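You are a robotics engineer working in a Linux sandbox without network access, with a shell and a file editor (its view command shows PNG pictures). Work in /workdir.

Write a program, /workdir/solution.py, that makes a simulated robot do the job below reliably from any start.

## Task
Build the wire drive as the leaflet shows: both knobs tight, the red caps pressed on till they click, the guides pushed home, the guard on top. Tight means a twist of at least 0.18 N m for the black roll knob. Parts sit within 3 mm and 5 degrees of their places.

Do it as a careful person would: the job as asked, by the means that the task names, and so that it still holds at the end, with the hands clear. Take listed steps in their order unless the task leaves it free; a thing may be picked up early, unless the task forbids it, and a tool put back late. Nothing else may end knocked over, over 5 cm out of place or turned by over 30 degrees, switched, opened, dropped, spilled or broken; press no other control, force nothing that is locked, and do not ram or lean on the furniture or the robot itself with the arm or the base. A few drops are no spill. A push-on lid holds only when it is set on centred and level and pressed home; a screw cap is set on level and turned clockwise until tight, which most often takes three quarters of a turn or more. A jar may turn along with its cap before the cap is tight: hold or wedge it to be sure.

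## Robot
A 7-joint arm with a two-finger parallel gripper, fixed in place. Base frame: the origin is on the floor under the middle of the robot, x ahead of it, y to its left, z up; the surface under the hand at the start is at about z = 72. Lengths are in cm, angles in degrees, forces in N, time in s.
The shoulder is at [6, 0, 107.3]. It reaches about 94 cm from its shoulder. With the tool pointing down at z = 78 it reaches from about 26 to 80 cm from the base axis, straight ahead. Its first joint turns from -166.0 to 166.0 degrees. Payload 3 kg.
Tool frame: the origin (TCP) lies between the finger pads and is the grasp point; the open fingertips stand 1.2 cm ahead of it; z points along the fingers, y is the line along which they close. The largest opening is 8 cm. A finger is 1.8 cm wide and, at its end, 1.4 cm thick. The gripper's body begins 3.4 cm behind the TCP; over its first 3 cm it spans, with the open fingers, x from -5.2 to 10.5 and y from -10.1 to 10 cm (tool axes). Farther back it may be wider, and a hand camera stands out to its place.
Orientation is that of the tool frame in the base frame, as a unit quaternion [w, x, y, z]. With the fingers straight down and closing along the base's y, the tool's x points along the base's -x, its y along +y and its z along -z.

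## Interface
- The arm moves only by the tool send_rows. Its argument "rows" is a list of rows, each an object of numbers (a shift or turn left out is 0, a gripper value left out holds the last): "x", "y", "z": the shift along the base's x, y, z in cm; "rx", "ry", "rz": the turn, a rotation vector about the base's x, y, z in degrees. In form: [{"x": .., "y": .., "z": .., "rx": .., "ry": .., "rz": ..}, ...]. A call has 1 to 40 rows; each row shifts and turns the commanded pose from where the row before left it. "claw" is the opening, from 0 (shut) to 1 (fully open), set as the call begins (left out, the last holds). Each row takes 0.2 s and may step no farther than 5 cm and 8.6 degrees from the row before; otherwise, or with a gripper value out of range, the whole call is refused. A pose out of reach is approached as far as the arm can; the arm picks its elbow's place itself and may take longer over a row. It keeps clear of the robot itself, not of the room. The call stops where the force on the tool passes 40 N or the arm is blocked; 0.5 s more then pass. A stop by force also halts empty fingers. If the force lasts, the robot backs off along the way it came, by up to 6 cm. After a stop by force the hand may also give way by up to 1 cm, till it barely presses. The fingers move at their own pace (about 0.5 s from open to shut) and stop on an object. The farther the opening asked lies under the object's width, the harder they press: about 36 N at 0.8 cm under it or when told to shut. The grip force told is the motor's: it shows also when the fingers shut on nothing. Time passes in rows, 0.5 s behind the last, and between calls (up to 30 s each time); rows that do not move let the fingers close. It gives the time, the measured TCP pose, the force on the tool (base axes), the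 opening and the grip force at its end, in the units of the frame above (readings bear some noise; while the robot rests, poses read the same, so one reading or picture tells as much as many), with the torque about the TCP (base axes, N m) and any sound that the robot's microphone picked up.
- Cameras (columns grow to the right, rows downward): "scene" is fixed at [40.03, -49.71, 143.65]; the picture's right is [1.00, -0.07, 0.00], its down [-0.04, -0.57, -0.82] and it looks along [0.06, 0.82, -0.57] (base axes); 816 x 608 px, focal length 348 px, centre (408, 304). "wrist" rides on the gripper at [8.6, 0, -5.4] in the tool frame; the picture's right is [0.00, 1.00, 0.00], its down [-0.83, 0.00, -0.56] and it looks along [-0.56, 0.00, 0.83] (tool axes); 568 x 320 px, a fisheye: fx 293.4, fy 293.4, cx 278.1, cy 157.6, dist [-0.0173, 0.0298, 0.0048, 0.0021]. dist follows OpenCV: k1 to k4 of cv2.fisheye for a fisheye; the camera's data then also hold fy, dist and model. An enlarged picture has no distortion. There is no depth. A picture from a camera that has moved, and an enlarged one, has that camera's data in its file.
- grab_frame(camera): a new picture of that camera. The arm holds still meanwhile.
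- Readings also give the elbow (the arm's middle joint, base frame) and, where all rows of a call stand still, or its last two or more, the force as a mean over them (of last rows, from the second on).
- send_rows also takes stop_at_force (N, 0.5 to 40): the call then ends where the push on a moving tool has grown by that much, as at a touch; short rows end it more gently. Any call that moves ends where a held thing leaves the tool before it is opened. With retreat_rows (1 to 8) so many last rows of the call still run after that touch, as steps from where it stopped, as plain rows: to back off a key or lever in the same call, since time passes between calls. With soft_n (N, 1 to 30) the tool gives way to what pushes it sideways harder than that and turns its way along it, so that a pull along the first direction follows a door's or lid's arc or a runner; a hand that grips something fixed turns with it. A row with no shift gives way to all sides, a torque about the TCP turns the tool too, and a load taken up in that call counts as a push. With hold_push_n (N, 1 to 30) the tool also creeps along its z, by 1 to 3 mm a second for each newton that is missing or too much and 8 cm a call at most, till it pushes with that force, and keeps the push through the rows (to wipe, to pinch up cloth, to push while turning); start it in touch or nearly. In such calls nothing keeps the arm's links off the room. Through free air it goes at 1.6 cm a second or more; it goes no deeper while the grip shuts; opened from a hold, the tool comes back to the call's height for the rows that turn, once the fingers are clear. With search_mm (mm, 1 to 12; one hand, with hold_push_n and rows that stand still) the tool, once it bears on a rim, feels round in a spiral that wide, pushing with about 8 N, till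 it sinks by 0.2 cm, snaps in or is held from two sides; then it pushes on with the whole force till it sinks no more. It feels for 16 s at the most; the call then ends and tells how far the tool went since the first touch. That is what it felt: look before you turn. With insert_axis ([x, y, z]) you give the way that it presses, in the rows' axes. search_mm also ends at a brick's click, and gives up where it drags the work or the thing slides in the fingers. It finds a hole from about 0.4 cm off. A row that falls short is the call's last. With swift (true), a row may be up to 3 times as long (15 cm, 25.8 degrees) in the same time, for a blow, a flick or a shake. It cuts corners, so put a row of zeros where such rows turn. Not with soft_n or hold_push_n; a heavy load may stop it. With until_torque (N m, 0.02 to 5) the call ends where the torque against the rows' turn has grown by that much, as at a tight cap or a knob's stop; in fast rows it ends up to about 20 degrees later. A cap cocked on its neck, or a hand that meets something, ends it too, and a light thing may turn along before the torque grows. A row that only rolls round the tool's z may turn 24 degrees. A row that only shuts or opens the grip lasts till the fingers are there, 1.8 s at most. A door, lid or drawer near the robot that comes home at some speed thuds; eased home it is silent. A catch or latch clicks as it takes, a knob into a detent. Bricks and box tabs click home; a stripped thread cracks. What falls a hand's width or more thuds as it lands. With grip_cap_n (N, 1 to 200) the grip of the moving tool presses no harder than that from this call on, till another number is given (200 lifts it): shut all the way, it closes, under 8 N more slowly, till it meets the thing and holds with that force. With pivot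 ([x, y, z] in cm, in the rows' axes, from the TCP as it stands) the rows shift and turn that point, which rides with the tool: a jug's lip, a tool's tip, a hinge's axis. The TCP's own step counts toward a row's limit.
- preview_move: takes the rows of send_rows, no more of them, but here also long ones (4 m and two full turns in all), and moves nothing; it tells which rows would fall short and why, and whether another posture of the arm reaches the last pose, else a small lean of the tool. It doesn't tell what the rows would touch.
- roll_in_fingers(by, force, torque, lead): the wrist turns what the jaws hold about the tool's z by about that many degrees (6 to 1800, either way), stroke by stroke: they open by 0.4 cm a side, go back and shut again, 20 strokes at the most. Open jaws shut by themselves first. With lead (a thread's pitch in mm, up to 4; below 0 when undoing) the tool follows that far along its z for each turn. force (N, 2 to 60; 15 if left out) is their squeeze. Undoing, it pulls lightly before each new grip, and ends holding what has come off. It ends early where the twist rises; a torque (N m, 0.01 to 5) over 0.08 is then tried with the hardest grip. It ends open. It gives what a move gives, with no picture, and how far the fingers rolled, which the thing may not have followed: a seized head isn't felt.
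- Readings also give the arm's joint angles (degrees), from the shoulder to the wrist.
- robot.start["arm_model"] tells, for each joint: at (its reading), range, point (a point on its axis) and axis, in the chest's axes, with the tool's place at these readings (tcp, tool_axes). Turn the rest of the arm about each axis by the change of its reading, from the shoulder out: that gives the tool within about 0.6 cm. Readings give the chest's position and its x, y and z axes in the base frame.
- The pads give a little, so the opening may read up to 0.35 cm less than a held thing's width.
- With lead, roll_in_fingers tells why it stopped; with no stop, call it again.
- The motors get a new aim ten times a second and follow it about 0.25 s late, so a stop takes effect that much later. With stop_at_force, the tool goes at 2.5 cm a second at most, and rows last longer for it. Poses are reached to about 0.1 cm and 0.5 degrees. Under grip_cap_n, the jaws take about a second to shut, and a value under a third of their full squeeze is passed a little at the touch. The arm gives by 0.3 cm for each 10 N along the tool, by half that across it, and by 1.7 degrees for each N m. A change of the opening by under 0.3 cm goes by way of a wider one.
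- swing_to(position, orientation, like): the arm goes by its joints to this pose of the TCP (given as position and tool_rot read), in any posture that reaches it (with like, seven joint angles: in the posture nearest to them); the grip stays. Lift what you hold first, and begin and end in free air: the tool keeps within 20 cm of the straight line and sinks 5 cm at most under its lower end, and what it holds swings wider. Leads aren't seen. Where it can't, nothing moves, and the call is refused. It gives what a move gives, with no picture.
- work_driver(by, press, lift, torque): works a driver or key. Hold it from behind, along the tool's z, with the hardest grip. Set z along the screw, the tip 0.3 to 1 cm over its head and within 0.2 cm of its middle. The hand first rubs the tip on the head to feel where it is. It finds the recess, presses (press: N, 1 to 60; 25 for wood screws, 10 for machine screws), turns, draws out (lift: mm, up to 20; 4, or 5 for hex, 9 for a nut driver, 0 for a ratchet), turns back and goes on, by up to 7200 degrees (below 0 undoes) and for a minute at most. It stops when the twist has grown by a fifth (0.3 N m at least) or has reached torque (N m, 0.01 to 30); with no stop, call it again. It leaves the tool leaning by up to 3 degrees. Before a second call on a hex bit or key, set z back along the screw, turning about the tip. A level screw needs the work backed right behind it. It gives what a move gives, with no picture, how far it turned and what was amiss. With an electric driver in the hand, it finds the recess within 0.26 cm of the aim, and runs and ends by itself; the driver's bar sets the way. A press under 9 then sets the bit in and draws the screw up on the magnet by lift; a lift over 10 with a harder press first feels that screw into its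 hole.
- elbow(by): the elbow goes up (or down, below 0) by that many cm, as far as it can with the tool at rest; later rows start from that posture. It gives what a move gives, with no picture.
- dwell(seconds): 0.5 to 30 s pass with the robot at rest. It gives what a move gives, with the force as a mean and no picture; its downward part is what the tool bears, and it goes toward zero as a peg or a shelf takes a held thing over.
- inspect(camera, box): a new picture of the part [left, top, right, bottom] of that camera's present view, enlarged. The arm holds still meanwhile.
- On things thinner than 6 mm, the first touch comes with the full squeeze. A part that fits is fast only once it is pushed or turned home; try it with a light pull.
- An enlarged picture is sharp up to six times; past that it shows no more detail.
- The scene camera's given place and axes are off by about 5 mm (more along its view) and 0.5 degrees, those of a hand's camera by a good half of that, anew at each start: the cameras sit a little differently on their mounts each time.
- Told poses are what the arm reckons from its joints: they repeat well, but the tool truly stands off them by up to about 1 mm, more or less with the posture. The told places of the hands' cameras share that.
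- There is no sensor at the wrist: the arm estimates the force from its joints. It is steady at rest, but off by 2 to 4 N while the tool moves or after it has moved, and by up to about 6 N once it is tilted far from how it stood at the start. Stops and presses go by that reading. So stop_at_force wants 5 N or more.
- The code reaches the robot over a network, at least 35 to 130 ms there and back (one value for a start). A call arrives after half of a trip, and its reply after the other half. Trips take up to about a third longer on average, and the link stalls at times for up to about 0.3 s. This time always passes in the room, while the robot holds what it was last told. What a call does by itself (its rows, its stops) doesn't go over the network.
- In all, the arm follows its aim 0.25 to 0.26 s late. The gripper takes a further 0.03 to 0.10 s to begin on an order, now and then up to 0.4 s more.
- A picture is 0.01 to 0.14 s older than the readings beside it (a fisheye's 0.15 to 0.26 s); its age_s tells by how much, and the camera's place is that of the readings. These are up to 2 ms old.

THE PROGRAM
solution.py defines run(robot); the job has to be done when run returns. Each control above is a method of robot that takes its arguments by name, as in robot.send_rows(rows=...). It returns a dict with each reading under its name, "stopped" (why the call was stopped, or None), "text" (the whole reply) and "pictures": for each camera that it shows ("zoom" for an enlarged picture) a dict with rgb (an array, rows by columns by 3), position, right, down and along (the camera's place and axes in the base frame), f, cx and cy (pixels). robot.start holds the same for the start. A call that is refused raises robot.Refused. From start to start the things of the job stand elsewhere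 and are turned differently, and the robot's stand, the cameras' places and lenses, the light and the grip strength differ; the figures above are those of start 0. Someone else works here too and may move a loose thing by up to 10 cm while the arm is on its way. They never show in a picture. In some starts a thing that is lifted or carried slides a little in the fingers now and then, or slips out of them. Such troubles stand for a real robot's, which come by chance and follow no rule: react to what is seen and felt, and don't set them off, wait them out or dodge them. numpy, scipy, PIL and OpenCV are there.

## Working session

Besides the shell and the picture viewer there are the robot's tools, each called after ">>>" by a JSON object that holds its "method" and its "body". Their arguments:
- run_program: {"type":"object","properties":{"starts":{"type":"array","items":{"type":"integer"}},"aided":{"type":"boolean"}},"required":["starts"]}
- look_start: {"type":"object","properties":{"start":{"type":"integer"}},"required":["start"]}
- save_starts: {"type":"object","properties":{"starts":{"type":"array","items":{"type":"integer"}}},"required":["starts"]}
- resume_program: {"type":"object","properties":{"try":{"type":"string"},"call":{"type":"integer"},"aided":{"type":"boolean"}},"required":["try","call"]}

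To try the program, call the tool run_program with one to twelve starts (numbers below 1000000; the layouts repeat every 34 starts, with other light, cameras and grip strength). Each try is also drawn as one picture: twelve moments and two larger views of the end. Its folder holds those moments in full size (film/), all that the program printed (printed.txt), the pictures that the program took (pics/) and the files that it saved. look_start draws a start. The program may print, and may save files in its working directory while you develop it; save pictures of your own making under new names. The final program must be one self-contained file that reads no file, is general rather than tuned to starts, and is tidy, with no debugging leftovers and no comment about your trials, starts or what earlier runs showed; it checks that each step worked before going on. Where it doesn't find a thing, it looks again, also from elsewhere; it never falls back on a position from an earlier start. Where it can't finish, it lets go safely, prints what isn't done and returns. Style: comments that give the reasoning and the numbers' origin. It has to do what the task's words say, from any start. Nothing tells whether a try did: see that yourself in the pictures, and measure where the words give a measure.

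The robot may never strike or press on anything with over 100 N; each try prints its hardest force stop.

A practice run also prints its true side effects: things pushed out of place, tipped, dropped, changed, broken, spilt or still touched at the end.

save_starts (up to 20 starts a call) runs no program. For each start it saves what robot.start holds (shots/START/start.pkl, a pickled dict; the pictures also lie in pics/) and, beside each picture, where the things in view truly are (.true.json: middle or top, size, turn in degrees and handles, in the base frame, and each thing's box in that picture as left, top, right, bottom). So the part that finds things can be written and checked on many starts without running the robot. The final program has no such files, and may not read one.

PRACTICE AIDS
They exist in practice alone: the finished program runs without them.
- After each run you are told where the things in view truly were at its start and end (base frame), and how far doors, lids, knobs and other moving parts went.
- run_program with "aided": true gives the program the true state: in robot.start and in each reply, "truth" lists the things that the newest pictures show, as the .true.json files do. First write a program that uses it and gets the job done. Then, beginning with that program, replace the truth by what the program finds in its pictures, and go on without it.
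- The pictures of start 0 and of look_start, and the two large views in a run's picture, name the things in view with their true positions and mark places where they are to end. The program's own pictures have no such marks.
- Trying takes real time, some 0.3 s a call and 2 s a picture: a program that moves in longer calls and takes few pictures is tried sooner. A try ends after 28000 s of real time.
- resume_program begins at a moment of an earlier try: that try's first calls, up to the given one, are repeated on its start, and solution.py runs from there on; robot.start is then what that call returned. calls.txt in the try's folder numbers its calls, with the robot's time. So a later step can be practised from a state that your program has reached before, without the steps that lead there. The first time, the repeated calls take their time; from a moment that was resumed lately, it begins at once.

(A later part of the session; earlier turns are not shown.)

```bash
cd /workdir; cat src/40_survey.py src/50_arm.py
```

```text
# ---------------------------------------------------------------------------
# Finding the large things
# ---------------------------------------------------------------------------

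BOARD_OFFSET = 22.0     # from the table's frame to either board


def table_colour(views):
    """The table fills most of a picture's pale, bright part."""
    pixels = np.vstack([view.rgb[::4, ::4].reshape(-1, 3) for view in views]).astype(float)
    pale = pixels.min(1) > 0.65 * pixels.max(1)
    return np.median(pixels[pale & (pixels.mean(1) >= np.median(pixels[pale].mean(1)))], 0)


def wood_map(view, white):
    """Takes in the amber guard, but not the yellow tray or the red cloth."""
    bright, red, yellow = tones(view, white)
    return ramp(yellow, 0.08, 0.2) * ramp(yellow, 1.1, 0.85) * ramp(red, 0.03, 0.12) * ramp(red - yellow, 0.2, 0.05) * ramp(bright, 0.2, 0.3)


def find_table(views):
    """A frame between the two boards, x from the roll board to the guard board. It is sought
    in a plan of 1 cm cells, as the place with wood at both boards and none around them."""
    ticks, wood = np.arange(-110, 111), 0
    cells = grid(ticks, ticks, [BOARD_TOP])
    for view in views:
        pixels = view.pixels(cells).reshape(len(ticks), -1, 2)
        wood = np.maximum(wood, sample(np.float32(wood_map(view, table_colour([view]))), pixels) * view.inside(pixels))
    options = []
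    for yaw in range(0, 360, 3):
        u, v, _ = abs(level([0, 0, 0], yaw).local(grid(np.arange(-38, 39), np.arange(-38, 39), [0]))).T.reshape(3, 77, 77)
        outside = np.maximum(abs(u - BOARD_OFFSET) - 8.5, v - 13.5)
        rating = cv2.filter2D(wood, -1, np.select([outside < 0, outside < 4], [1.0, -1.0]))
        rating = np.where(abs(wrap(heading(cells) - yaw - 90)) < 60, rating.ravel(), -1)      # y points away
        options.append((rating.max(), yaw, cells[rating.argmax()]))
    _, yaw, middle = max(options, key=lambda option: option[0])
    return level([*middle[:2], TABLE], yaw)


def find_shape(shape, around, reach, yaws, views, screens=Solid(), step=0.4, play=0.2):
    """Finds a level thing by its edges, within reach of a pose and turned from it by about one
    of the yaws. `play` is the doubt about its height, with which that about its tilt grows."""
    ticks = np.arange(-reach, reach + 0.01, step)
    shifts, guesses = grid(ticks, ticks, [0]), []
    for yaw in yaws:
        pose = spun(around, yaw)
        rating = sum(rate_shifts(shape, pose, view, shifts, 0.4 * step, screens) for view in views)
        guesses.append((rating.max(), pose.shifted(shifts[rating.argmax()])))
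    spread, reaches = [1, 1, play, 25 * play ** 2, 25 * play ** 2, 5], [1.5 * step, step, 0.3, 0.2, 0.12, 0.1]
    guesses.sort(key=lambda guess: -guess[0])
    return max((fit(shape, pose, views, spread, reaches, screens) for _, pose in guesses[:5]), key=lambda found: found[1])


def find_guard(around, reach, yaws, views, screens):
    """The guard may lie on its rails, on a board or on the table."""
    best = around, 0.0
    for height in (around.p[2], BOARD_TOP + 1.2, TABLE + 1.2):
        if best[1] < 0.6:
            found = find_shape(GUARD.shape, level([*around.p[:2], height], around.yaw), reach, yaws, views, screens, play=0.45)
            best = max(best, found, key=lambda found: found[1])
    return Part(GUARD, *best)


def find_leaflet(table, views):
    """Its eleven drawings are darker than the paper between them; its ruled lines then give the exact place."""
    drawings = np.vstack([grid((-15, -5, 5, 15), (14, 23), [0]), grid((-15, -2.5, 12.5), [5.2], [0])])
    paper = np.vstack([grid((-20, -10, 0, 10, 20), (12, 16, 21, 25), [0]), grid((-20, -10, 5, 20), (3, 7), [0])])
    shifts, guesses = grid(np.arange(-25, 25), np.arange(8, 40, 0.7), [0]) @ table.R.T, []
    shades = [cv2.GaussianBlur(np.log(view.smooth.mean(2)), (0, 0), 1.0 * view.scale(table(EY * 25))) for view in views]
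    masks = [np.float32(np.pad(1 - silhouette(view, view.hand)[1:-1, 1:-1], 1)) for view in views]
    for yaw in range(-30, 31, 3):
        sheet, rating = spun(table, yaw) * SHEET, 0
        for view, shade, mask in zip(views, shades, masks):
            means, counts = [], []
            for spots in (paper, drawings):
                pixels = view.shifted_pixels(sheet(spots), shifts)
                seen = sample(mask, pixels)
                means.append((sample(shade, pixels) * seen).sum(1) / (seen.sum(1) + 1e-6))
                counts.append(seen.mean(1))
            rating = rating + np.minimum(means[0] - means[1], 0.3) * np.minimum(*counts)
        guesses.append((rating.max(), spun(table, yaw).shifted(shifts[rating.argmax()])))
    return find_shape(LEAFLET, max(guesses, key=lambda guess: guess[0])[1], 3, range(-6, 7), views[1:], step=0.2)


def find_clutter(table, views, white, known):
    """Columns (x, y, top) on a 1 cm grid over the large things beside the boards: the shirts and the
    tray at one end, the taller bin at the other. A place is free if any picture shows table or wood behind it."""
    u, v = np.arange(-56, 57), np.arange(-24, 36)
    points = table(grid(u, v, [1.0]))
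    taken = known.distance(points) > 0.6
    for view in views:
        bare = np.float32(np.maximum(wood_map(view, white), colour_map(view, "table", white)))
        taken &= ~view.shows(points, known) | (sample(bare, view.pixels(points[None]))[0] < 0.5)
    taken = taken.reshape(len(u), -1) & (abs(u) > BOARD_OFFSET + 6)[:, None]
    large = cv2.dilate(cv2.morphologyEx(np.uint8(taken), cv2.MORPH_OPEN, disc(3)), disc(1))
    points[:, 2] = TABLE + np.where(grid(u, v)[:, 0] < 0, 4.2, 8.5)
    return points[(large.ravel() > 0) & (known.distance(points * [1, 1, 0] + EZ * BOARD_TOP) > 0.6)]


# ---------------------------------------------------------------------------
# The arm
# ---------------------------------------------------------------------------

DOWN = np.diag([-1.0, 1.0, -1.0])      # fingers down, the camera looking towards +x
ROW_SHIFT, ROW_TURN, ROW_ROLL, MAX_ROWS = 4.5, 8.3, 23, 40    # just inside the limits of send_rows
FULL_OPENING = 8.0


def tool_axes(yaw, pitch=0.0):
    """Fingers down and the camera looking along yaw; pitch > 0 lifts the camera."""
    return about(EZ, yaw) @ about(EY, pitch) @ DOWN


def tool_yaw(R):
    return heading(R[..., 1]) - 90


class Kinematics:
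    """What the arm reaches with its elbow up. The sizes are those of robot.start["arm_model"]."""
    UPPER, FORE = 32.66, 39.28      # shoulder to elbow, elbow to wrist
    CRANK = 12.1                    # angle between the forearm's axis and the line to the elbow
    ASIDE, AHEAD = 8.8, 20.7        # from the wrist to the TCP, across and along the tool
    SPAN = 24.0, 71.3               # shoulder to wrist, with the elbow a little inside its limits

    def __init__(self, start):
        chest = Pose(start["chest position"], np.array(start["chest axes"]).T)
        self.shoulder = chest(start["arm_model"]["point"][1])

    def bearing(self, point):
        return heading(point - self.shoulder)

    def radius(self, point):
        return np.linalg.norm((point - self.shoulder)[..., :2], axis=-1)

    def solve(self, poses):
        """Whether the poses are in easy reach, the wrist's places, and the last joint's turn from its middle."""
        z = poses.axis
        hinge = unit(np.cross(EZ, poses.p - self.shoulder))     # the sixth joint's axis
        for _ in range(6):
            offset = unit(np.cross(z, hinge))
            wrist = poses.p - self.AHEAD * z - self.ASIDE * offset
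            span = np.linalg.norm(wrist - self.shoulder, axis=-1)
            side = unit(np.cross(EZ, wrist - self.shoulder))
            cosine = (span ** 2 + self.FORE ** 2 - self.UPPER ** 2) / (2 * span * self.FORE)
            dip = np.arccos(np.clip(cosine, -1, 1))[..., None] + np.radians(self.CRANK)
            straight = unit(wrist - self.shoulder)
            forearm = np.cos(dip) * straight + np.sin(dip) * np.cross(side, straight)
            # With tool and forearm nearly in line the arm swings its elbow instead of its wrist.
            across = np.cross(forearm, z)
            hinge = unit(across * np.sign(dot(across, side) + 0.1)[..., None] + 0.15 * side)
        bend = np.degrees(np.arctan2(dot(forearm, offset), dot(forearm, z)))
        roll = wrap(np.degrees(np.arctan2(dot(offset, poses.R[..., 1]), -dot(offset, poses.R[..., 0]))) + 45)
        most_roll = np.interp(angle_between(forearm, z), [10, 35], [100, 152])     # the joint allows 164
        ok = (span > self.SPAN[0]) & (span < self.SPAN[1]) & (bend > -24) & (abs(roll) < most_roll)
        return ok, wrist, roll

    def twist(self, pose):
        """The tool's yaw, unwrapped so that the last joint stays within its range."""
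        rough = self.bearing(pose.p) + 45 - self.solve(pose)[2]
        return rough + wrap(tool_yaw(pose.R) - rough)


class Arm:
    """Sends the rows, and keeps the latest readings and the commanded pose."""

    def __init__(self, robot):
        self.robot = robot
        self.joints = Kinematics(robot.start)
        self.read(robot.start)
        self.aim = self.pose
        self.lens = View(robot.start["pictures"]["wrist"]).within(self.pose)
        self.heard = ""

    def read(self, reply):
        w, x, y, z = reply["tool_rot"]
        self.pose = Pose(reply["position"], Rotation.from_quat([x, y, z, w]).as_matrix())
        self.force = np.array(reply.get("mean force", reply["wrist_force"]))
        self.opening = reply["opening"]
        self.reply = reply

    def call(self, control, aim=None, **arguments):
        """Runs a control. Rows count from the commanded pose, which is `aim` if all went
        as sent. Otherwise it is reckoned from the measured pose and the arm's give."""
        self.read(getattr(self.robot, control)(**arguments))
        self.heard += str(self.reply.get("heard", ""))
        give = self.pose.R @ (self.force @ self.pose.R * [0.015, 0.015, 0.03])
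        felt = self.pose.shifted(-give if np.linalg.norm(self.force) > 3.5 else 0)
        if aim is None or self.reply["stopped"] or np.linalg.norm(aim.p - felt.p) > 0.3:
            self.aim = felt
        else:
            # Joint friction scatters single readings, so they are only blended in.
            self.aim = Pose(aim.p + 0.2 * (felt.p - aim.p), turn(0.2 * turn_vector(felt.R @ aim.R.T)) @ aim.R)
        return self.reply

    def blend(self, a, b, share):
        """The pose that share of the way from a to b, turning the way the last joint allows."""
        yaw_a, yaw_b = self.joints.twist(a), self.joints.twist(b)
        lean_a = about(EZ, -yaw_a) @ a.R
        lean = turn_vector(about(EZ, -yaw_b) @ b.R @ lean_a.T)
        R = about(EZ, yaw_a + share * (yaw_b - yaw_a)) @ about(lean, share) @ lean_a
        return Pose(a.p + np.multiply.outer(share, b.p - a.p), R)

    def between(self, a, b, step, step_turn):
        """Poses from a to b, one for each row."""
        R = self.blend(a, b, np.linspace(0, 1, 11)).R
        turned = 10 * np.linalg.norm(turn_vector(R[1:] @ R[:-1].swapaxes(1, 2)), axis=1).max()
        n = int(np.ceil(max(np.linalg.norm(b.p - a.p) / step, turned / step_turn)))
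        return list(self.blend(a, b, np.arange(1, n + 1) / n))

    def rows(self, poses):
        steps = [np.r_[b.p - a.p, turn_vector(b.R @ a.R.T)] for a, b in zip([self.aim] + poses, poses)]
        return [dict(zip(("x", "y", "z", "rx", "ry", "rz"), step.tolist())) for step in steps]

    def path(self, start, goals, step=ROW_SHIFT, step_turn=ROW_TURN):
        """One pose for each row. It waits a row at each corner, which the arm would cut."""
        poses = []
        for a, b in zip([start, *goals], goals):
            if not alike(a, b, 0.002, 0.02):
                poses += poses[-1:] + self.between(a, b, step, step_turn)
        return poses or [goals[-1]]

    def move(self, *goals, step=ROW_SHIFT, settle=0, **options):
        """Goes through the goals in straight lines. True unless it was stopped."""
        return self.follow(self.path(self.aim, goals, step) + [goals[-1]] * settle, **options)

    def follow(self, poses, **options):
        rows = self.rows(poses)
        for i in range(0, len(rows), MAX_ROWS):
            if self.call("send_rows", poses[i:i + MAX_ROWS][-1], rows=rows[i:i + MAX_ROWS], **options)["stopped"]:
                return False
        return True

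    def trim(self, goal, point, axis):
        """Joint friction leaves the tool up to 1 mm off. This aims further till, seen along
        the axis, the point of the tool is where the goal has it."""
        for _ in range(4):
            miss = goal(point) - self.pose(point)
            miss -= axis * (miss @ axis)
            if np.linalg.norm(miss) < 0.025:
                break
            self.move(self.aim.shifted(miss))

    def roll(self, angle, sink=0.0):
        """Turns the upright tool about itself, which may go in longer rows than other turns."""
        n = int(np.ceil(abs(angle) / ROW_ROLL))
        aim = Pose(self.aim.p - EZ * sink, about(EZ, angle) @ self.aim.R)
        return not self.call("send_rows", aim, rows=[{"rz": angle / n, "z": -sink / n}] * n)["stopped"]

    def set_opening(self, width, **options):
        claw = float(np.clip(width / FULL_OPENING, 0, 1))
        self.call("send_rows", self.aim, rows=[{}], claw=claw, **options)
        return self.opening

    @property
    def hand(self):
        return (fingers(self.opening) + Solid(PALM.pieces[:1])).placed(self.pose)

    def calibrate(self):
        """The camera sits up to 0.8 cm off its told place. The pads, which it always sees, say how."""
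        view, pads = self.picture(self.pose(EZ * 0.3), 6.5).within(self.pose), pad_edges(self.opening)
        view.hand = Solid()
        shifts = grid(*[np.arange(-0.96, 0.97, 0.08)] * 3)
        rough = Pose(shifts[rate_shifts(pads, Pose(), view, shifts, 0.06).argmax()])
        found, agreement = fit(pads, rough, [view], [1, 1, 1, 0, 0, 0], [0.2, 0.12, 0.06, 0.05])
        self.lens.camera = found.inverse() * self.lens.camera
        return agreement

    def picture(self, point, radius):
        """An enlarged wrist picture of what lies within `radius` of the point."""
        target = self.pose.local(point)
        half = max(self.lens.f * np.arctan(radius / np.linalg.norm(target - self.lens.eye)), self.lens.size[0] / 12)
        middle = np.clip(self.lens.pixels(target), 20, self.lens.size - 20)
        # The box has to stay within the frame; the enlargement is square about its middle.
        half = np.minimum(half, np.minimum(middle, self.lens.size - middle))
        reply = self.robot.inspect(camera="wrist", box=np.r_[middle - half, middle + half].tolist())
        # The camera's told place strays by 1 mm from the told tool, to which it is in truth fixed.
        return View(reply["pictures"]["zoom"], self.pose * self.lens.camera, self.hand)


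def alike(a, b, distance, angle):
    return np.linalg.norm(a.p - b.p) < distance and np.linalg.norm(turn_vector(a.R @ b.R.T)) < angle
```

```bash
cd /workdir; cat src/55_plan.py
```

```text
# ---------------------------------------------------------------------------
# Planning: where the hand fits
# ---------------------------------------------------------------------------

TABLE_TOP = box((-300, 300), (-300, 300), (TABLE - 5, TABLE), 1000)
PICK_PLAY, RELEASE_PLAY = 0.9, 0.35      # how much wider than the part the jaws open
LOOK_HEIGHT = 5.0                        # of the last look above a grasp
MOST_LEAN = 53                           # beyond this the palm meets the table
PAD_MIDDLE = 0.38                        # along the tool's z
DETOUR = 30                              # a cost above that of any direct way


class Bench:
    """What is known to be on the table."""

    def __init__(self):
        self.table = None       # a frame along the table, half-way between the boards
        self.housing = None
        self.boards = Solid()
        self.leaflet = Solid()
        self.clutter = np.zeros((0, 3))     # columns: x, y, top
        self.loose = []         # parts as last seen; some may turn out to be none
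        self.done = []          # seats that hold their parts

    @property
    def fitted(self):
        return union(seat.solid for seat in self.done).placed(self.housing)

    @property
    def drive(self):
        return HOUSING.solid.placed(self.housing) + self.fitted

    @property
    def drive_shape(self):
        """The housing's edges, with the fitted parts that hide some of them."""
        return Shape([HOUSING.edges], HOUSING.walls, [HOUSING.body] + [seat.solid for seat in self.done])

    def wanted(self, kind):
        return sum(seat.kind is kind and seat not in self.done for seat in SEATS)

    def likeliest(self, kind):
        return sorted((part for part in self.loose if part.kind is kind), key=lambda part: -part.score)

    def believed(self):
        return [part for kind in LOOSE_KINDS + [GUARD] for i, part in enumerate(self.likeliest(kind))
                if i < self.wanted(kind) or part.score > 0.7]

    def obstacles(self, but=None):
        """All that the hand has to keep off. Of the part that it is about to take, that is only the guard's plate."""
        spared = Solid(but.solid.pieces[:1]) if but and but.kind is GUARD else Solid()
        parts = union(part.solid for part in self.believed() if part is not but)
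        return self.boards + self.drive + self.leaflet + parts + spared

    def note(self, found, overrule):
        """Takes in new sightings. Of two at one place it keeps the surer, or with `overrule` the new one."""
        for new in found:
            rivals = [old for old in self.loose if np.linalg.norm(old.pose.p - new.pose.p) < 1.6]
            if overrule or all(old.score < new.score for old in rivals):
                self.loose = [old for old in self.loose if old not in rivals] + [new]


class Relief:
    """The heights of the things on the table, as maps in which their outlines have grown by several margins.
    What clears such a map also has a free way straight up."""
    CELL = 0.1
    MARGINS = 0.1, 0.2, 0.3, 0.6, 1.2

    def __init__(self, solid, columns):
        extent = np.vstack([solid.wire, columns])
        self.corner = extent[:, :2].min(0) - 2
        heights = np.full(self.cells(extent.max(0) + 2), TABLE, np.float32)
        np.maximum.at(heights, tuple(self.cells(columns).T), columns[:, 2])
        heights = cv2.dilate(heights, disc(0.7 / self.CELL))
        for planes, wire in solid.pieces:
            cells = self.cells(wire)
            low, high = cells.min(0), cells.max(0) + 1
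            covered = np.zeros(high - low, np.uint8)
            cv2.fillConvexPoly(covered, cv2.convexHull((cells - low)[:, ::-1].astype(np.int32)), 1)
            cells = np.argwhere(covered) + low
            roofs = planes[planes[:, 2] > 0.1]
            tops = -((self.corner + self.CELL * cells) @ roofs[:, :2].T + roofs[:, 3]) / roofs[:, 2]
            heights[tuple(cells.T)] = np.maximum(heights[tuple(cells.T)], tops.min(1))
        self.maps = {margin: cv2.dilate(heights, disc(round(margin / self.CELL))) for margin in self.MARGINS}
        self.size = np.array(heights.shape)

    def cells(self, points):
        return ((points[..., :2] - self.corner) / self.CELL + 0.5).astype(int)

    def headroom(self, points, *margins):
        """For each margin, the least height above the things of each set of points."""
        cells = np.clip(self.cells(points), 0, self.size - 1)
        index = cells[..., 0] * self.size[1] + cells[..., 1]
        return np.array([(points[..., 2] - self.maps[margin].take(index)).min(-1) for margin in margins])


@dataclass(eq=False)
class Hold:
    """A part in the fingers: its pose in the tool frame and its width there."""
    kind: Kind
    pose: Pose
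    width: float

    @property
    def solid(self):
        return self.kind.shape.solid.placed(self.pose)

    @property
    def key(self):
        """Alike for holds that differ only by a spin that doesn't change the part."""
        spin = heading(self.pose.R[1]) % self.kind.period if self.kind.period >= 60 else 0
        return (*np.round(self.pose.p, 1), *np.round(self.pose.axis * 20), round(spin / 5), self.width)


@dataclass(eq=False)
class Plan:
    """A pose for the tool, and the hold with which it takes or lets go there."""
    cost: float
    tool: Pose = None
    hold: Hold = None

    def __lt__(self, other):
        return self.cost < other.cost

    def __bool__(self):
        return bool(np.isfinite(self.cost))

    @property
    def part(self):
        return self.tool * self.hold.pose


class Planner:
    """Chooses poses of the hand that are within reach and clear of the things around.
    Its methods rate whole arrays of poses; an infinite cost rules a pose out."""

    def __init__(self, arm, obstacles, clutter=np.zeros((0, 3))):
        self.arm, self.obstacles, self.relief = arm, obstacles + TABLE_TOP, Relief(obstacles, clutter)

    def effort(self, poses, *shifts):
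        """A small cost for leaning and for turning the wrist towards its limits. The arm has to
        reach each pose with its wrist clear, and also the pose moved by each of the shifts."""
        ok, wrist, roll = self.arm.joints.solve(poses)
        for shift in shifts:
            ok &= self.arm.joints.solve(poses.shifted(shift))[0]
        lean, cant = angle_between(poses.axis, -EZ), abs(poses.R[:, 2, 1])
        ok &= (lean < MOST_LEAN) & (cant < 0.4)
        if ok.any():
            ok[ok] = self.obstacles.distance(wrist[ok]) > 8
        return np.where(ok, lean_cost(lean) + 8 * cant + abs(roll) / 450 + np.maximum(0, abs(roll) - 130) / 10, np.inf)

    def crowding(self, poses, costs, opening, lifts=np.zeros(1)):
        """Adds a cost for coming near things, with a column for each of the lifts."""
        costs, fit = np.add.outer(costs, 0 * lifts), np.isfinite(costs)
        room = np.vstack([self.relief.headroom(poses[fit](finger_skin(opening)), 0.1, 0.2, 0.3, 0.6),
                          self.relief.headroom(poses[fit](PALM_SKIN), 0.3, 0.6, 1.2)])
        needs = np.array([0.12, 0.1, 0.1, 0.1, 0.2, 0.3, 0.8])[:, None, None]
        prices = np.array([np.inf, 2.0, 1.0, 0.3, np.inf, 0.8, 0.3])[:, None, None]
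        costs[fit] += np.where(room[..., None] + lifts < needs, prices, 0).sum(0)
        return costs

    def hidden(self, points, poses):
        """The share of the points that the camera would not see from each pose."""
        points = points[self.relief.headroom(points[:, None], 0.1)[0] > 0]
        sights = poses(self.arm.lens.eye)[:, None, None] - points[:, None]
        rays = points[:, None] + np.linspace(0.02, 1, 40)[:, None] * sights
        return (self.relief.headroom(rays, 0.1)[0] < 0).sum(1) / max(1, len(points))

    def viewpoint(self, point, distances, yaw, pitches=(0, 15, -15, 30, -30)):
        """A pose from which the camera looks freely at the point, its yaw near the one asked."""
        distance, pitch, aside = grid(distances, pitches, np.arange(-180, 180, 30)).T
        R = tool_axes(yaw + aside, pitch)
        poses = Pose(point - (R @ self.arm.lens.camera(np.outer(distance, EZ))[..., None])[..., 0], R)
        costs = self.effort(poses) - lean_cost(abs(pitch))
        costs += (distance - distances[0]) / 4 + abs(pitch - pitches[0]) / 15 + abs(aside) / 90
        costs += 12 * self.hidden(point + np.vstack([ring(r, 0.8, 8)[:, :3] for r in (1.0, 2.5)]), poses)
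        costs[self.relief.headroom(poses(np.vstack([PALM_SKIN, finger_skin(FULL_OPENING)])), 1.2)[0] < 1.5] = np.inf
        return Plan(costs.min(), poses[costs.argmin()])

    def route(self, goal, load):
        """Corners of a low, free way to the goal: up, across in an arch, and down again."""
        start, joints = self.arm.aim, self.arm.joints
        moving = np.vstack([PALM_SKIN, finger_skin(self.arm.opening), finger_skin(0), load])

        def eased(pose):
            """The pose moved to a distance from the shoulder at which any lean is in reach."""
            radius = joints.radius(pose.p)
            return pose.shifted((pose.p - joints.shoulder) * [1, 1, 0] * (np.clip(radius, 48, 62) / radius - 1))

        middle = eased(self.arm.blend(eased(start), eased(goal), 0.5))
        options = []
        for via in ([], [middle], [eased(start)], [eased(goal)], [eased(start), middle, eased(goal)]):
            poses = stacked([start] + self.arm.path(start, [*via, goal], 1.5, 3))
            lifts = np.maximum(0, 1.2 - self.relief.headroom(poses(moving), 1.2)[0])
            bends = [0] + [i for i in range(1, len(lifts)) if any(alike(poses[i], pose, 0.01, 0.1) for pose in [*via, goal])]
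            corners = sorted(set(arch(lifts) + bends))
            poses = poses.shifted(np.outer(np.interp(np.arange(len(lifts)), arch(lifts), lifts[arch(lifts)]), EZ))
            options.append(((~joints.solve(poses)[0]).sum(), len(options), [poses[i] for i in corners] + [goal]))
            if not options[-1][0]:
                break
        return min(options)[2]

    # Taking and putting

    def rate_grasps(self, kind, pose, tools, widths):
        """Plans for those of the tool poses, with their widths across the jaws, that can take the part at its pose."""
        lifts = np.arange(0, 0.95, 0.15)        # taking it with the pads' ends leaves more room
        costs = self.effort(tools, EZ * LOOK_HEIGHT, EZ * 2 * LOOK_HEIGHT)
        fit = np.isfinite(costs)
        costs[fit] += 3 * self.hidden(pose(0.7 * kind.outline[::6]) + EZ * 0.6, tools[fit].shifted(EZ * LOOK_HEIGHT))
        for width in set(widths):
            table = self.crowding(tools, np.where(widths == width, costs, np.inf), width + PICK_PLAY, lifts)
            table[PAD_MIDDLE - np.outer(tools.axis[:, 2], lifts) > 1.1] = np.inf
            for i, j in np.argwhere(np.isfinite(table)):
                tool = tools[i].shifted(EZ * lifts[j])
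                cost = table[i, j] + 2.5 * lifts[j] ** 2 + 2 * (width - kind.width)
                yield Plan(cost, tool, Hold(kind, tool.inverse() * pose, width))

    def grasps(self, part):
        """The ways to take a part with the jaws closing square across its axis."""
        kind = part.kind
        spin, pitch = grid(np.arange(0, 360, {BLOCK: 90, DRIVE_ROLL: 5}.get(kind, 10)), np.arange(-175, 181, 5)).T
        R = tool_axes(spin, pitch)
        hands = Pose(EZ * kind.grip - PAD_MIDDLE * R[..., 2], R)
        widths = np.where((kind is BLOCK) & (spin % 180 > 0), 2 * BLOCK_SPANS[0][1], kind.width)
        for pose in [part.pose, part.pose * Pose(R=about(EX, 180))][:1 + kind.reversible]:
            if not kind.reversible or pose.axis[2] > -0.3:
                yield from self.rate_grasps(kind, pose, pose * hands, widths)

    def pinches(self, part):
        """Makeshift ways to take it from any side, good enough to bring it out of a corner."""
        R = tool_axes(*grid(np.arange(0, 360, 10), np.arange(-50, 51, 5)).T)
        for along in (0, -0.35, 0.35):
            point = part.pose(EZ * along * part.kind.half_height)
            widths = np.ceil(8 * abs((part.solid.wire - point) @ R[..., 1].T).max(0)) / 4
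            yield from self.rate_grasps(part.kind, part.pose, Pose(point - PAD_MIDDLE * R[..., 2], R), widths)

    def pick(self, part, seat, housing):
        """The grasp from which the part goes best into its seat. Failing that, one from which it can
        be put down upright, or on its side, to be taken anew; each such step down costs a DETOUR."""
        rank = 0
        for ways, tilts in ((self.grasps, [None, *part.kind.rests]), (self.pinches, part.kind.rests)):
            grasps = sorted(ways(part))
            for tilt in tilts:
                best, known = Plan(np.inf), {}
                for grasp in grasps:
                    if grasp.cost > best.cost - 0.3:
                        break
                    hold, key = grasp.hold, grasp.hold.key
                    if key not in known:
                        known[key] = self.leans(hold, tilt)[0].min() if rank else self.seating(hold, seat, housing).cost
                    best = min(best, Plan(grasp.cost + known[key], grasp.tool, hold))
                if best:
                    return Plan(best.cost + DETOUR * rank, best.tool, best.hold)
                rank += 1
        return Plan(np.inf)

    def seating(self, hold, seat, housing):
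        """The best pose of the hand for letting go of the part in its seat."""
        kind, goal = hold.kind, housing * seat.pose
        # A knob has to sit on the wrist's own axis to be screwed on; the others may be a little askew.
        if kind not in (*GUIDES, GUARD) and angle_between(hold.pose.axis, -EZ) > (4 if kind is KNOB else 26):
            return Plan(np.inf)
        tools = spun(goal, np.arange(0, 360, kind.period if kind.period >= 60 else 2.5)) * hold.pose.inverse()
        entry = (seat.run + 0.5) * goal.axis
        drops = np.linspace(0, seat.drop, 7)
        costs = self.effort(tools, entry, entry + EZ * LOOK_HEIGHT)
        if kind is KNOB:        # the first stroke should be a long one, for the thread to catch
            costs += np.maximum(0, self.arm.joints.solve(tools)[2] + 70) / 40
        costs = self.crowding(tools, costs, hold.width + RELEASE_PLAY, drops) + 2 * drops
        i, j = np.unravel_index(costs.argmin(), costs.shape)
        return Plan(costs[i, j], tools[i].shifted(EZ * drops[j]), hold)

    def pressing(self, seat, housing):
        """The best pose and opening of the empty hand in which it touches the part's outer end, with the
        part home: from above with its tips, astride the shaft if there is one, or a guide with their side."""
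        home, yaws = housing * seat.pose, np.arange(0, 360, 180 if seat.kind in GUIDES else 5)
        R = tool_axes(housing.yaw + yaws)
        touch = R[..., 2] * 0.6 - home.axis * 0.9 if seat.kind in GUIDES else R[..., 2] * 1.2
        tools, opening = Pose(home(EZ * seat.kind.half_height) - touch, R), 1.8 if seat.drop else 0.0
        costs = self.crowding(tools.shifted(0.1 * home.axis), self.effort(tools, EZ * LOOK_HEIGHT), opening)[:, 0]
        costs += abs(wrap(tool_yaw(R) - tool_yaw(self.arm.aim.R))) / 90
        return Plan(costs.min(), tools[costs.argmin()]), opening

    def sweep(self, tool):
        """How far the upright hand can turn about itself from this pose: clockwise (below 0) and back."""
        limits = []
        for sign in (-1, 1):
            angles = sign * np.arange(0, 300, 5)
            free = self.relief.headroom((level(np.tile(tool.p, (60, 1)), angles) * Pose(R=tool.R))(PALM_SKIN), 0.6)[0] > 0.2
            free &= sign * (angles - self.arm.joints.solve(tool)[2]) < 140
            limits.append(angles[max(0, np.argmin(free) - 1)])
        return limits

    def leans(self, hold, tilt):
        """Costs and poses of the hand that put the part on a bare table at the origin, to settle at that tilt."""
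        tools = Pose(np.zeros((35, 3)), tool_axes(0, np.arange(-51, 52, 3)))
        lowest = [tools(points)[..., 2].min(1) for points in (hold.solid.wire, finger_skin(0), PALM.wire)]
        height = np.max([0.08 - lowest[0], 0.15 - lowest[1], 0.3 - lowest[2]], 0)
        fall = height + lowest[0]
        off = abs(angle_between((tools * hold.pose).axis, EZ) - tilt) / hold.kind.steady
        costs = 4 * off ** 2 + 6 * fall + lean_cost(angle_between(tools.axis, -EZ))
        return np.where((off <= 1) & (fall < 0.4), costs, np.inf), tools.shifted(np.outer(height, EZ) - tools(hold.pose.p) * [1, 1, 0])

    def clearings(self, table):
        """Flat, free spots on the table and the boards, the roomiest first."""
        spots = table(grid(np.arange(-30, 30.1, 1.5), np.arange(-12, 15.1, 1.5), [0]))
        spots[:, 2] -= self.relief.headroom(spots[:, None], 0.1)[0]

        def rises(radius, margin):
            return -self.relief.headroom((spots[:, None] + ring(radius, 0, 24)[:, :3])[:, :, None], margin)[0]

        flat = (spots[:, 2] < BOARD_TOP + 0.1) & (abs(np.hstack([rises(r, 0.3) for r in (0.7, 1.4, 2.1)])).max(1) < 0.05)
        crowded = sum(np.clip(rises(radius, 1.2).max(1) / radius, 0, 1) for radius in (2.4, 4, 6, 9))
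        costs = crowded + abs(self.arm.joints.radius(spots) - 56) / 16
        chosen = []
        for spot in spots[flat][np.argsort(costs[flat])]:
            if all(np.linalg.norm(spot - other) > 4 for other in chosen):
                chosen.append(spot)
        return np.array(chosen[:12]).reshape(-1, 3)

    def restings(self, hold, tilt, table):
        """Plans for putting the part down at that tilt, the best first; one for each spot and quarter turn."""
        costs, tools = self.leans(hold, tilt)
        lean, spots = tools[costs.argmin()], self.clearings(table)
        if not np.isfinite(costs.min()) or not len(spots):
            return []
        spot, yaw = grid(np.arange(len(spots)), np.arange(0, 360, 15)).T
        tools = level(spots[spot], yaw) * lean
        costs = self.effort(tools, EZ * LOOK_HEIGHT, EZ * 2 * LOOK_HEIGHT) + 0.15 * spot
        costs = self.crowding(tools, costs, hold.width + 2 * PICK_PLAY).reshape(-1, 6)
        best = [Plan(row.min(), tools[6 * i + row.argmin()], hold) for i, row in enumerate(costs)]
        return sorted(filter(None, best))


def lean_cost(angle):
    return angle / 50 + (angle / 45) ** 2


def arch(heights):
    """The indices at which a string stretched over the heights rests on them."""
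    corners = [0]
    while corners[-1] < len(heights) - 1:
        rest = heights[corners[-1] + 1:] - heights[corners[-1]]
        slopes = rest / np.arange(1, len(rest) + 1)
        corners.append(len(heights) - 1 - int(np.argmax(slopes[::-1] > slopes.max() - 0.02)))
    return corners
```

```bash
cd /workdir; cat src/60_look.py src/70_build.py
```

```text
# ---------------------------------------------------------------------------
# Getting about and looking
# ---------------------------------------------------------------------------

COLOURS = sorted({kind.colour for kind in LOOSE_KINDS})
SURE = 0.5      # share of a thing's edges that a picture has to bear out; right fits give 0.6 to 0.9


class Setback(Exception):
    """An attempt has gone wrong in a way that a new one may mend."""


class Scout:
    """Moves the hand about the bench and keeps track of what is where."""

    def __init__(self, robot):
        self.arm = Arm(robot)
        self.bench = Bench()
        self.white = None       # the table's colour in the wrist camera
        self.hold = None
        self.setbacks = 0       # in a row

    def planner(self, but=None):
        return Planner(self.arm, self.bench.obstacles(but), self.bench.clutter)

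    def check_grip(self):
        if self.hold and abs(self.arm.opening - self.hold.width) > 0.45:
            raise Setback("it slipped in the fingers")

    def go(self, *goals, **options):
        """A move through free air."""
        arrived = self.arm.move(*goals, **options) and alike(self.arm.pose, goals[-1], 0.8, 4)
        self.check_grip()
        if not arrived:
            raise Setback("the hand did not get there")

    def travel(self, planner, goal, **options):
        load = self.hold.solid.wire if self.hold else np.zeros((0, 3))
        self.go(*planner.route(goal, load), settle=1, **options)

    def approach(self, goal, force=8, step=0.5):
        """A slow move that ends at a touch. Gives how far it is from the goal."""
        self.arm.move(goal, step=step, stop_at_force=force)
        self.check_grip()
        return np.linalg.norm(goal.p - self.arm.pose.p)

    def view_from(self, planner, point, radius, distances, yaw=None, **options):
        """A picture of the surroundings of a point, from the best place at one of the distances.
        After each setback it looks from another side."""
        yaw = (self.arm.joints.bearing(point) if yaw is None else yaw) + (0, 40, -40)[self.setbacks % 3]
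        place = planner.viewpoint(point, distances, yaw, **options)
        if not place:
            raise Setback("there is no place to look from")
        self.travel(planner, place.tool, **({} if self.hold else {"claw": 1.0}))
        return self.arm.picture(point, radius)

    def survey(self):
        """Finds everything in six pictures from above the leaflet's height. Later surveys only seek the parts."""
        bench, robot, first = self.bench, self.arm.robot, self.bench.housing is None
        if first:
            fixed_views = [View(robot.grab_frame(camera=name)["pictures"][name]) for name in ("scene", "wrist")]
            bench.table = find_table(fixed_views)
        unknown = Planner(self.arm, box((-45, 45), (-20, 45), (0, LEAFLET_HEIGHT), 5).placed(bench.table))
        spots = bench.table([(-22, -7, 0), (-22, 10, 0), (0, 10, 0), (0, -7, 0), (23, -7, 0), (23, 10, 0)])
        views = [self.view_from(unknown, spot, 24, [37, 40, 44], bench.table.yaw + 90, pitches=(20, 10, 0, -10))
                 for spot in spots]
        if first:
            self.find_furniture(fixed_views[0], views)
        bench.loose = []
        if bench.wanted(GUARD):
            rails_middle = bench.table * Pose([BOARD_OFFSET, 7, BOARD_TOP - TABLE + 2.0])
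            guard = find_guard(rails_middle, 14, range(0, 180, 4), views[4:], bench.drive)
            bench.loose += [guard] * (guard.score > SURE)
        bench.clutter = find_clutter(bench.table, views, self.white, bench.obstacles())
        for view in views:
            bench.note(self.sightings(view, COLOURS, on_drive=not first), overrule=False)
        # Parts that lie right beside the clutter were taken for some of it.
        parts = union(part.solid for part in bench.believed())
        bench.clutter = bench.clutter[parts.distance(bench.clutter * [1, 1, 0] + EZ * BOARD_TOP) > 1]

    def find_furniture(self, scene, views):
        bench = self.bench
        self.white = table_colour(views)
        bench.table = table = find_table([scene] + views)
        raised, yaws = table.shifted(EZ * (BOARD_TOP - TABLE)), range(-16, 17, 2)
        roll_board, a = find_shape(ROLL_BOARD, raised * Pose(-EX * BOARD_OFFSET), 6, yaws, views[:2], play=0.01)
        guard_board, b = find_shape(GUARD_BOARD, raised * Pose(EX * BOARD_OFFSET), 6, yaws, views[4:], play=0.01)
        leaflet, c = find_leaflet(table, [scene] + [views[i] for i in (1, 2, 5)])
        housing, d = find_shape(HOUSING, table.shifted(EZ * (PLATE_TOP - TABLE)), 14, range(0, 360, 6), views[2:3],
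                                step=0.5)
        if min(a, b, c, d) < 0.45:
            raise Setback("the boards, the leaflet and the housing were not all found")
        bench.boards = ROLL_BOARD.solid.placed(roll_board) + GUARD_BOARD.solid.placed(guard_board)
        bench.leaflet, bench.housing = LEAFLET.solid.placed(leaflet), housing

    def sightings(self, view, colours, wanted=lambda point: True, on_drive=False):
        """The loose parts in a view. The drive is searched only on demand, as its own details pass for parts."""
        bench = self.bench
        guard = union(part.solid for part in bench.likeliest(GUARD))
        drive, fitted = bench.drive, bench.fitted

        def possible(point):
            u, v, _ = bench.table.local(point)
            return abs(u) < 46 and -23 < v < 32 and wanted(point) and (on_drive or drive.distance(point)[0] > 0.15)

        finder = Finder(view, self.white, TABLE_TOP + bench.boards + drive, bench.leaflet + guard)
        parts = [part for part in finder.parts(colours, bench.believed(), possible)
                 if fitted.distance(part.pose.p)[0] > 0.3 and bench.leaflet.distance(part.pose.p)[0] > 0]
        # The rims of the tray and the bin and the drive's dark foot look much like parts.
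        for part in parts:
            u, v, _ = bench.table.local(part.pose.p)
            if abs(u) > 34.5 or abs(v) > 20.5 or part.kind.colour == "black" and drive.distance(part.solid.wire).min() < 0.5:
                part.score *= 0.75
        return parts

    def update(self, view, on_drive=False):
        """Brings the list of loose parts up to date. One that the view should show and doesn't loses credit."""
        bench = self.bench
        for part in bench.loose:
            if part.kind is not GUARD and view.shows(part.pose(part.kind.outline) + EZ, bench.drive, 10).all():
                part.score /= 2
        bench.note(self.sightings(view, COLOURS, on_drive=on_drive), overrule=True)
        bench.loose = [part for part in bench.loose if part.score > 0.15]

    def look_at(self, part):
        """The part as a picture from here shows it, if it is still about there."""
        view = self.arm.picture(part.pose.p, max(4.0, part.kind.reach + 1))
        if part.kind is GUARD:
            found = find_guard(part.pose, 2.4, range(-9, 10, 3), [view], self.bench.drive)
            return found if found.score > SURE else None
        found = self.sightings(view, [part.kind.colour], lambda point: np.linalg.norm((point - part.pose.p)[:2]) < 4.5, True)
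        found = [other for other in found if other.kind is part.kind and np.linalg.norm(other.pose.p - part.pose.p) < 2
                 and angle_between(matched(part.pose, other.pose, part.kind).axis, part.pose.axis) < 20]
        return max(found, key=lambda other: other.score, default=None)

    def visit(self, part):
        """Takes a close look at a part and its neighbours, and a wide one if it isn't there. Gives it as seen."""
        bench, point = self.bench, part.pose.p
        on_drive = bench.drive.distance(point)[0] < 2.5
        if part.kind is GUARD:
            view = self.view_from(self.planner(), point, 20, [32, 37])
            bench.loose.remove(part)
            found = find_guard(part.pose, 12, range(0, 180, 4), [view], bench.drive)
            bench.loose += [found] * (found.score > SURE)
        else:
            self.update(self.view_from(self.planner(), point, 6.5, [19, 23, 28]), on_drive)
        for seen in bench.likeliest(part.kind):
            if seen is not part and seen.score > 0.37 and np.linalg.norm(seen.pose.p - point) < (17 if part.kind is GUARD else 2):
                return seen
        bench.loose = [other for other in bench.loose if other is not part]
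        if part.score > 0.2:
            self.update(self.view_from(self.planner(), point, 16, [31, 36]), on_drive)
        return None

    def measure_housing(self, view, narrow=False):
        """Corrects the housing's pose, also after it has been pushed a little. True if the view shows it.
        A narrow view tells the distance poorly, so there the height stays as it was."""
        bench, shape = self.bench, self.bench.drive_shape
        screens = self.hold.solid.placed(self.arm.pose) if self.hold else Solid()
        ticks = np.arange(-0.48, 0.49, 0.08)
        shifts = grid(ticks, ticks, [0] if narrow else ticks[3:-3])
        pose = bench.housing.shifted(shifts[rate_shifts(shape, bench.housing, view, shifts, 0.05, screens).argmax()])
        spread = [0.2, 0.2, 0, 0, 0, 0.5] if narrow else [0.2, 0.2, 0.2, 0.15, 0.15, 0.5]
        reaches = [0.15, 0.1, 0.06, 0.04, 0.04]
        pose, agreement = fit(shape, pose, [view], spread, reaches, screens + bench.fitted)
        if agreement < SURE:
            pose = find_shape(shape, bench.housing, 2.4, range(-12, 13, 2), [view], screens, step=0.2, play=0.01)[0]
            pose, agreement = fit(shape, pose, [view], spread, reaches, screens)
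        if agreement > 0.45:
            bench.housing = pose
        return agreement > 0.45

    def find_housing(self):
        """Looks for the housing from high above, for when it is no longer where it was."""
        bench = self.bench
        view = self.view_from(self.planner(), bench.housing.p, 20, [34, 38])
        pose, agreement = find_shape(bench.drive_shape, level([*bench.housing.p[:2], PLATE_TOP], bench.housing.yaw), 13,
                                     range(-90, 91, 5), [view], step=0.5)
        if agreement < 0.4:
            raise Setback("the housing is not to be seen")
        bench.housing = pose


# ---------------------------------------------------------------------------
# Handling parts
# ---------------------------------------------------------------------------

class Handler(Scout):
    """Takes parts and puts them down."""

    def measure_hold(self, view):
        """Finds how the part really sits between the pads, which leave it free along x and z and about y."""
        hold, view = self.hold, view.within(self.arm.pose)
        kind, ticks = hold.kind, np.arange(-0.8, 0.81, 0.08)
        shifts = grid(ticks, [0], ticks)
        guesses = []
        for tilt in (0, -8, 8, -16, 16):
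            pose = Pose(hold.pose.p, turn(EY * tilt) @ hold.pose.R)
            rating = rate_shifts(kind.shape, pose, view, shifts, 0.05) - 0.04 * np.linalg.norm(shifts, axis=1)
            guesses.append((rating.max(), pose.shifted(shifts[rating.argmax()])))
        starts = [hold.pose] + [pose for _, pose in sorted(guesses, key=lambda guess: -guess[0])[:2]]
        spins = (0, 15, 30) if kind is KNOB else (0,)
        fits = [fit(kind.shape, spun(start, spin), [view], [0.2, 0.05, 0.2, 3, 5, 5], [0.15, 0.1, 0.06, 0.04, 0.03])
                for start in starts for spin in spins]
        pose, agreement = max(fits, key=lambda found: found[1])
        if agreement > 0.4:
            hold.pose = matched(hold.pose, pose, kind)
        return agreement

    def choose(self, seat):
        """A part for the seat that has just been seen, the grasp for it, and the planner that found that."""
        bench, blocked = self.bench, []
        for _ in range(6):
            parts = [part for part in bench.likeliest(seat.kind) if part not in blocked]
            if not parts or blocked and len(blocked) == bench.wanted(seat.kind):
                break
            part = self.visit(parts[0])
            # The clutter's outline and height are upper bounds. They are eased if they leave no way.
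            for ease in (0, 1.5, 3, 5) if part else ():
                apart = np.linalg.norm((bench.clutter - part.pose.p)[:, :2], axis=1)
                planner = Planner(self.arm, bench.obstacles(part), (bench.clutter - EZ * ease)[apart > ease])
                grasp = planner.pick(part, seat, bench.housing)
                if grasp:
                    return planner, part, grasp
            blocked += filter(None, [part])
        self.survey()
        raise Setback("the hand cannot get at it" if blocked else "it was not found")

    def take(self, planner, part, grasp):
        arm, hold = self.arm, grasp.hold
        above = grasp.tool.shifted(EZ * LOOK_HEIGHT)
        self.travel(planner, above, claw=(hold.width + PICK_PLAY) / FULL_OPENING)
        seen = self.look_at(part)
        if seen is None:
            raise Setback("it is no longer there")
        pose = matched(grasp.part, seen.pose, part.kind) * hold.pose.inverse()
        self.go(pose.shifted(EZ * (LOOK_HEIGHT - 1.2)))
        if self.approach(pose) > 0.3:
            raise Setback("the fingers met something")
        hold.pose = hold.pose.shifted(arm.pose.local(pose.p) * [1, 0, 1])       # the jaws centre it along y
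        if not part.kind.narrowest - 0.4 < arm.set_opening(0) < hold.width + 0.4:
            arm.set_opening(hold.width + PICK_PLAY)
            raise Setback("the fingers missed it")
        hold.width = min(hold.width, arm.opening + 0.2)
        self.hold = hold
        self.bench.loose.remove(part)
        self.go(arm.aim.shifted(EZ * 2), step=1.0)
        self.go(above, settle=1)
        self.measure_hold(arm.picture(arm.pose(hold.pose.p), part.kind.reach + 1))

    def release(self):
        self.arm.set_opening(self.hold.width + RELEASE_PLAY)
        self.hold = None

    def let_go(self):
        """Frees the fingers of whatever they hold, however it sits, just above a free spot."""
        arm, kind = self.arm, self.hold.kind
        if arm.opening > 0.2:
            self.hold = Hold(kind, self.hold.pose, arm.opening)
            planner = self.planner()
            spot = min(planner.clearings(self.bench.table)[:4], key=lambda spot: np.linalg.norm(spot - arm.pose.p))
            tools = Pose(np.tile(spot + EZ * 1.4, (24, 1)), tool_axes(np.arange(0, 360, 15)))
            tool = tools[planner.crowding(tools, planner.effort(tools), arm.opening + PICK_PLAY).argmin()]
            self.travel(planner, tool.shifted(EZ * LOOK_HEIGHT))
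            self.approach(tool, force=6)
            arm.set_opening(arm.opening + PICK_PLAY)
        self.hold = None
        # It lies somewhere under the hand.
        self.bench.loose.append(Part(kind, Pose([*arm.pose.p[:2], BOARD_TOP]), 1.0))

    def put_down(self, planner, seat):
        """Sets the held part down where, and the way up, it can best be taken anew."""
        arm, hold, best = self.arm, self.hold, Plan(np.inf)
        for rank, tilt in enumerate(hold.kind.rests):
            for plan in planner.restings(hold, tilt, self.bench.table)[:16]:
                if best.cost > DETOUR * rank + 10:
                    next_time = planner.pick(settled(plan, tilt), seat, self.bench.housing)
                    best = min(best, Plan(plan.cost + next_time.cost, plan.tool, hold))
            if best:
                break
        else:
            raise Setback("there is no place to put it down")
        above = best.tool.shifted(EZ * LOOK_HEIGHT)
        self.travel(planner, above)
        self.go(best.tool.shifted(EZ * 1.5))
        self.approach(best.tool, step=0.3)
        self.release()
        arm.set_opening(hold.width + 2 * PICK_PLAY)
        self.bench.loose.append(settled(best, tilt))
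        self.go(above, step=2)


def settled(plan, tilt):
    """The part as it will lie once it is let go."""
    kind, pose = plan.hold.kind, plan.part
    axis = {0: EZ, 90: unit(pose.axis * [1, 1, 0]), 180: -EZ}[tilt]
    rest = Pose(pose.p, shortest_turn(pose.axis, axis) @ pose.R)
    was, now = (at(kind.shape.solid.wire)[:, 2].min() for at in (pose, rest))
    return Part(kind, rest.shifted(EZ * (was - now - 0.1)))
```

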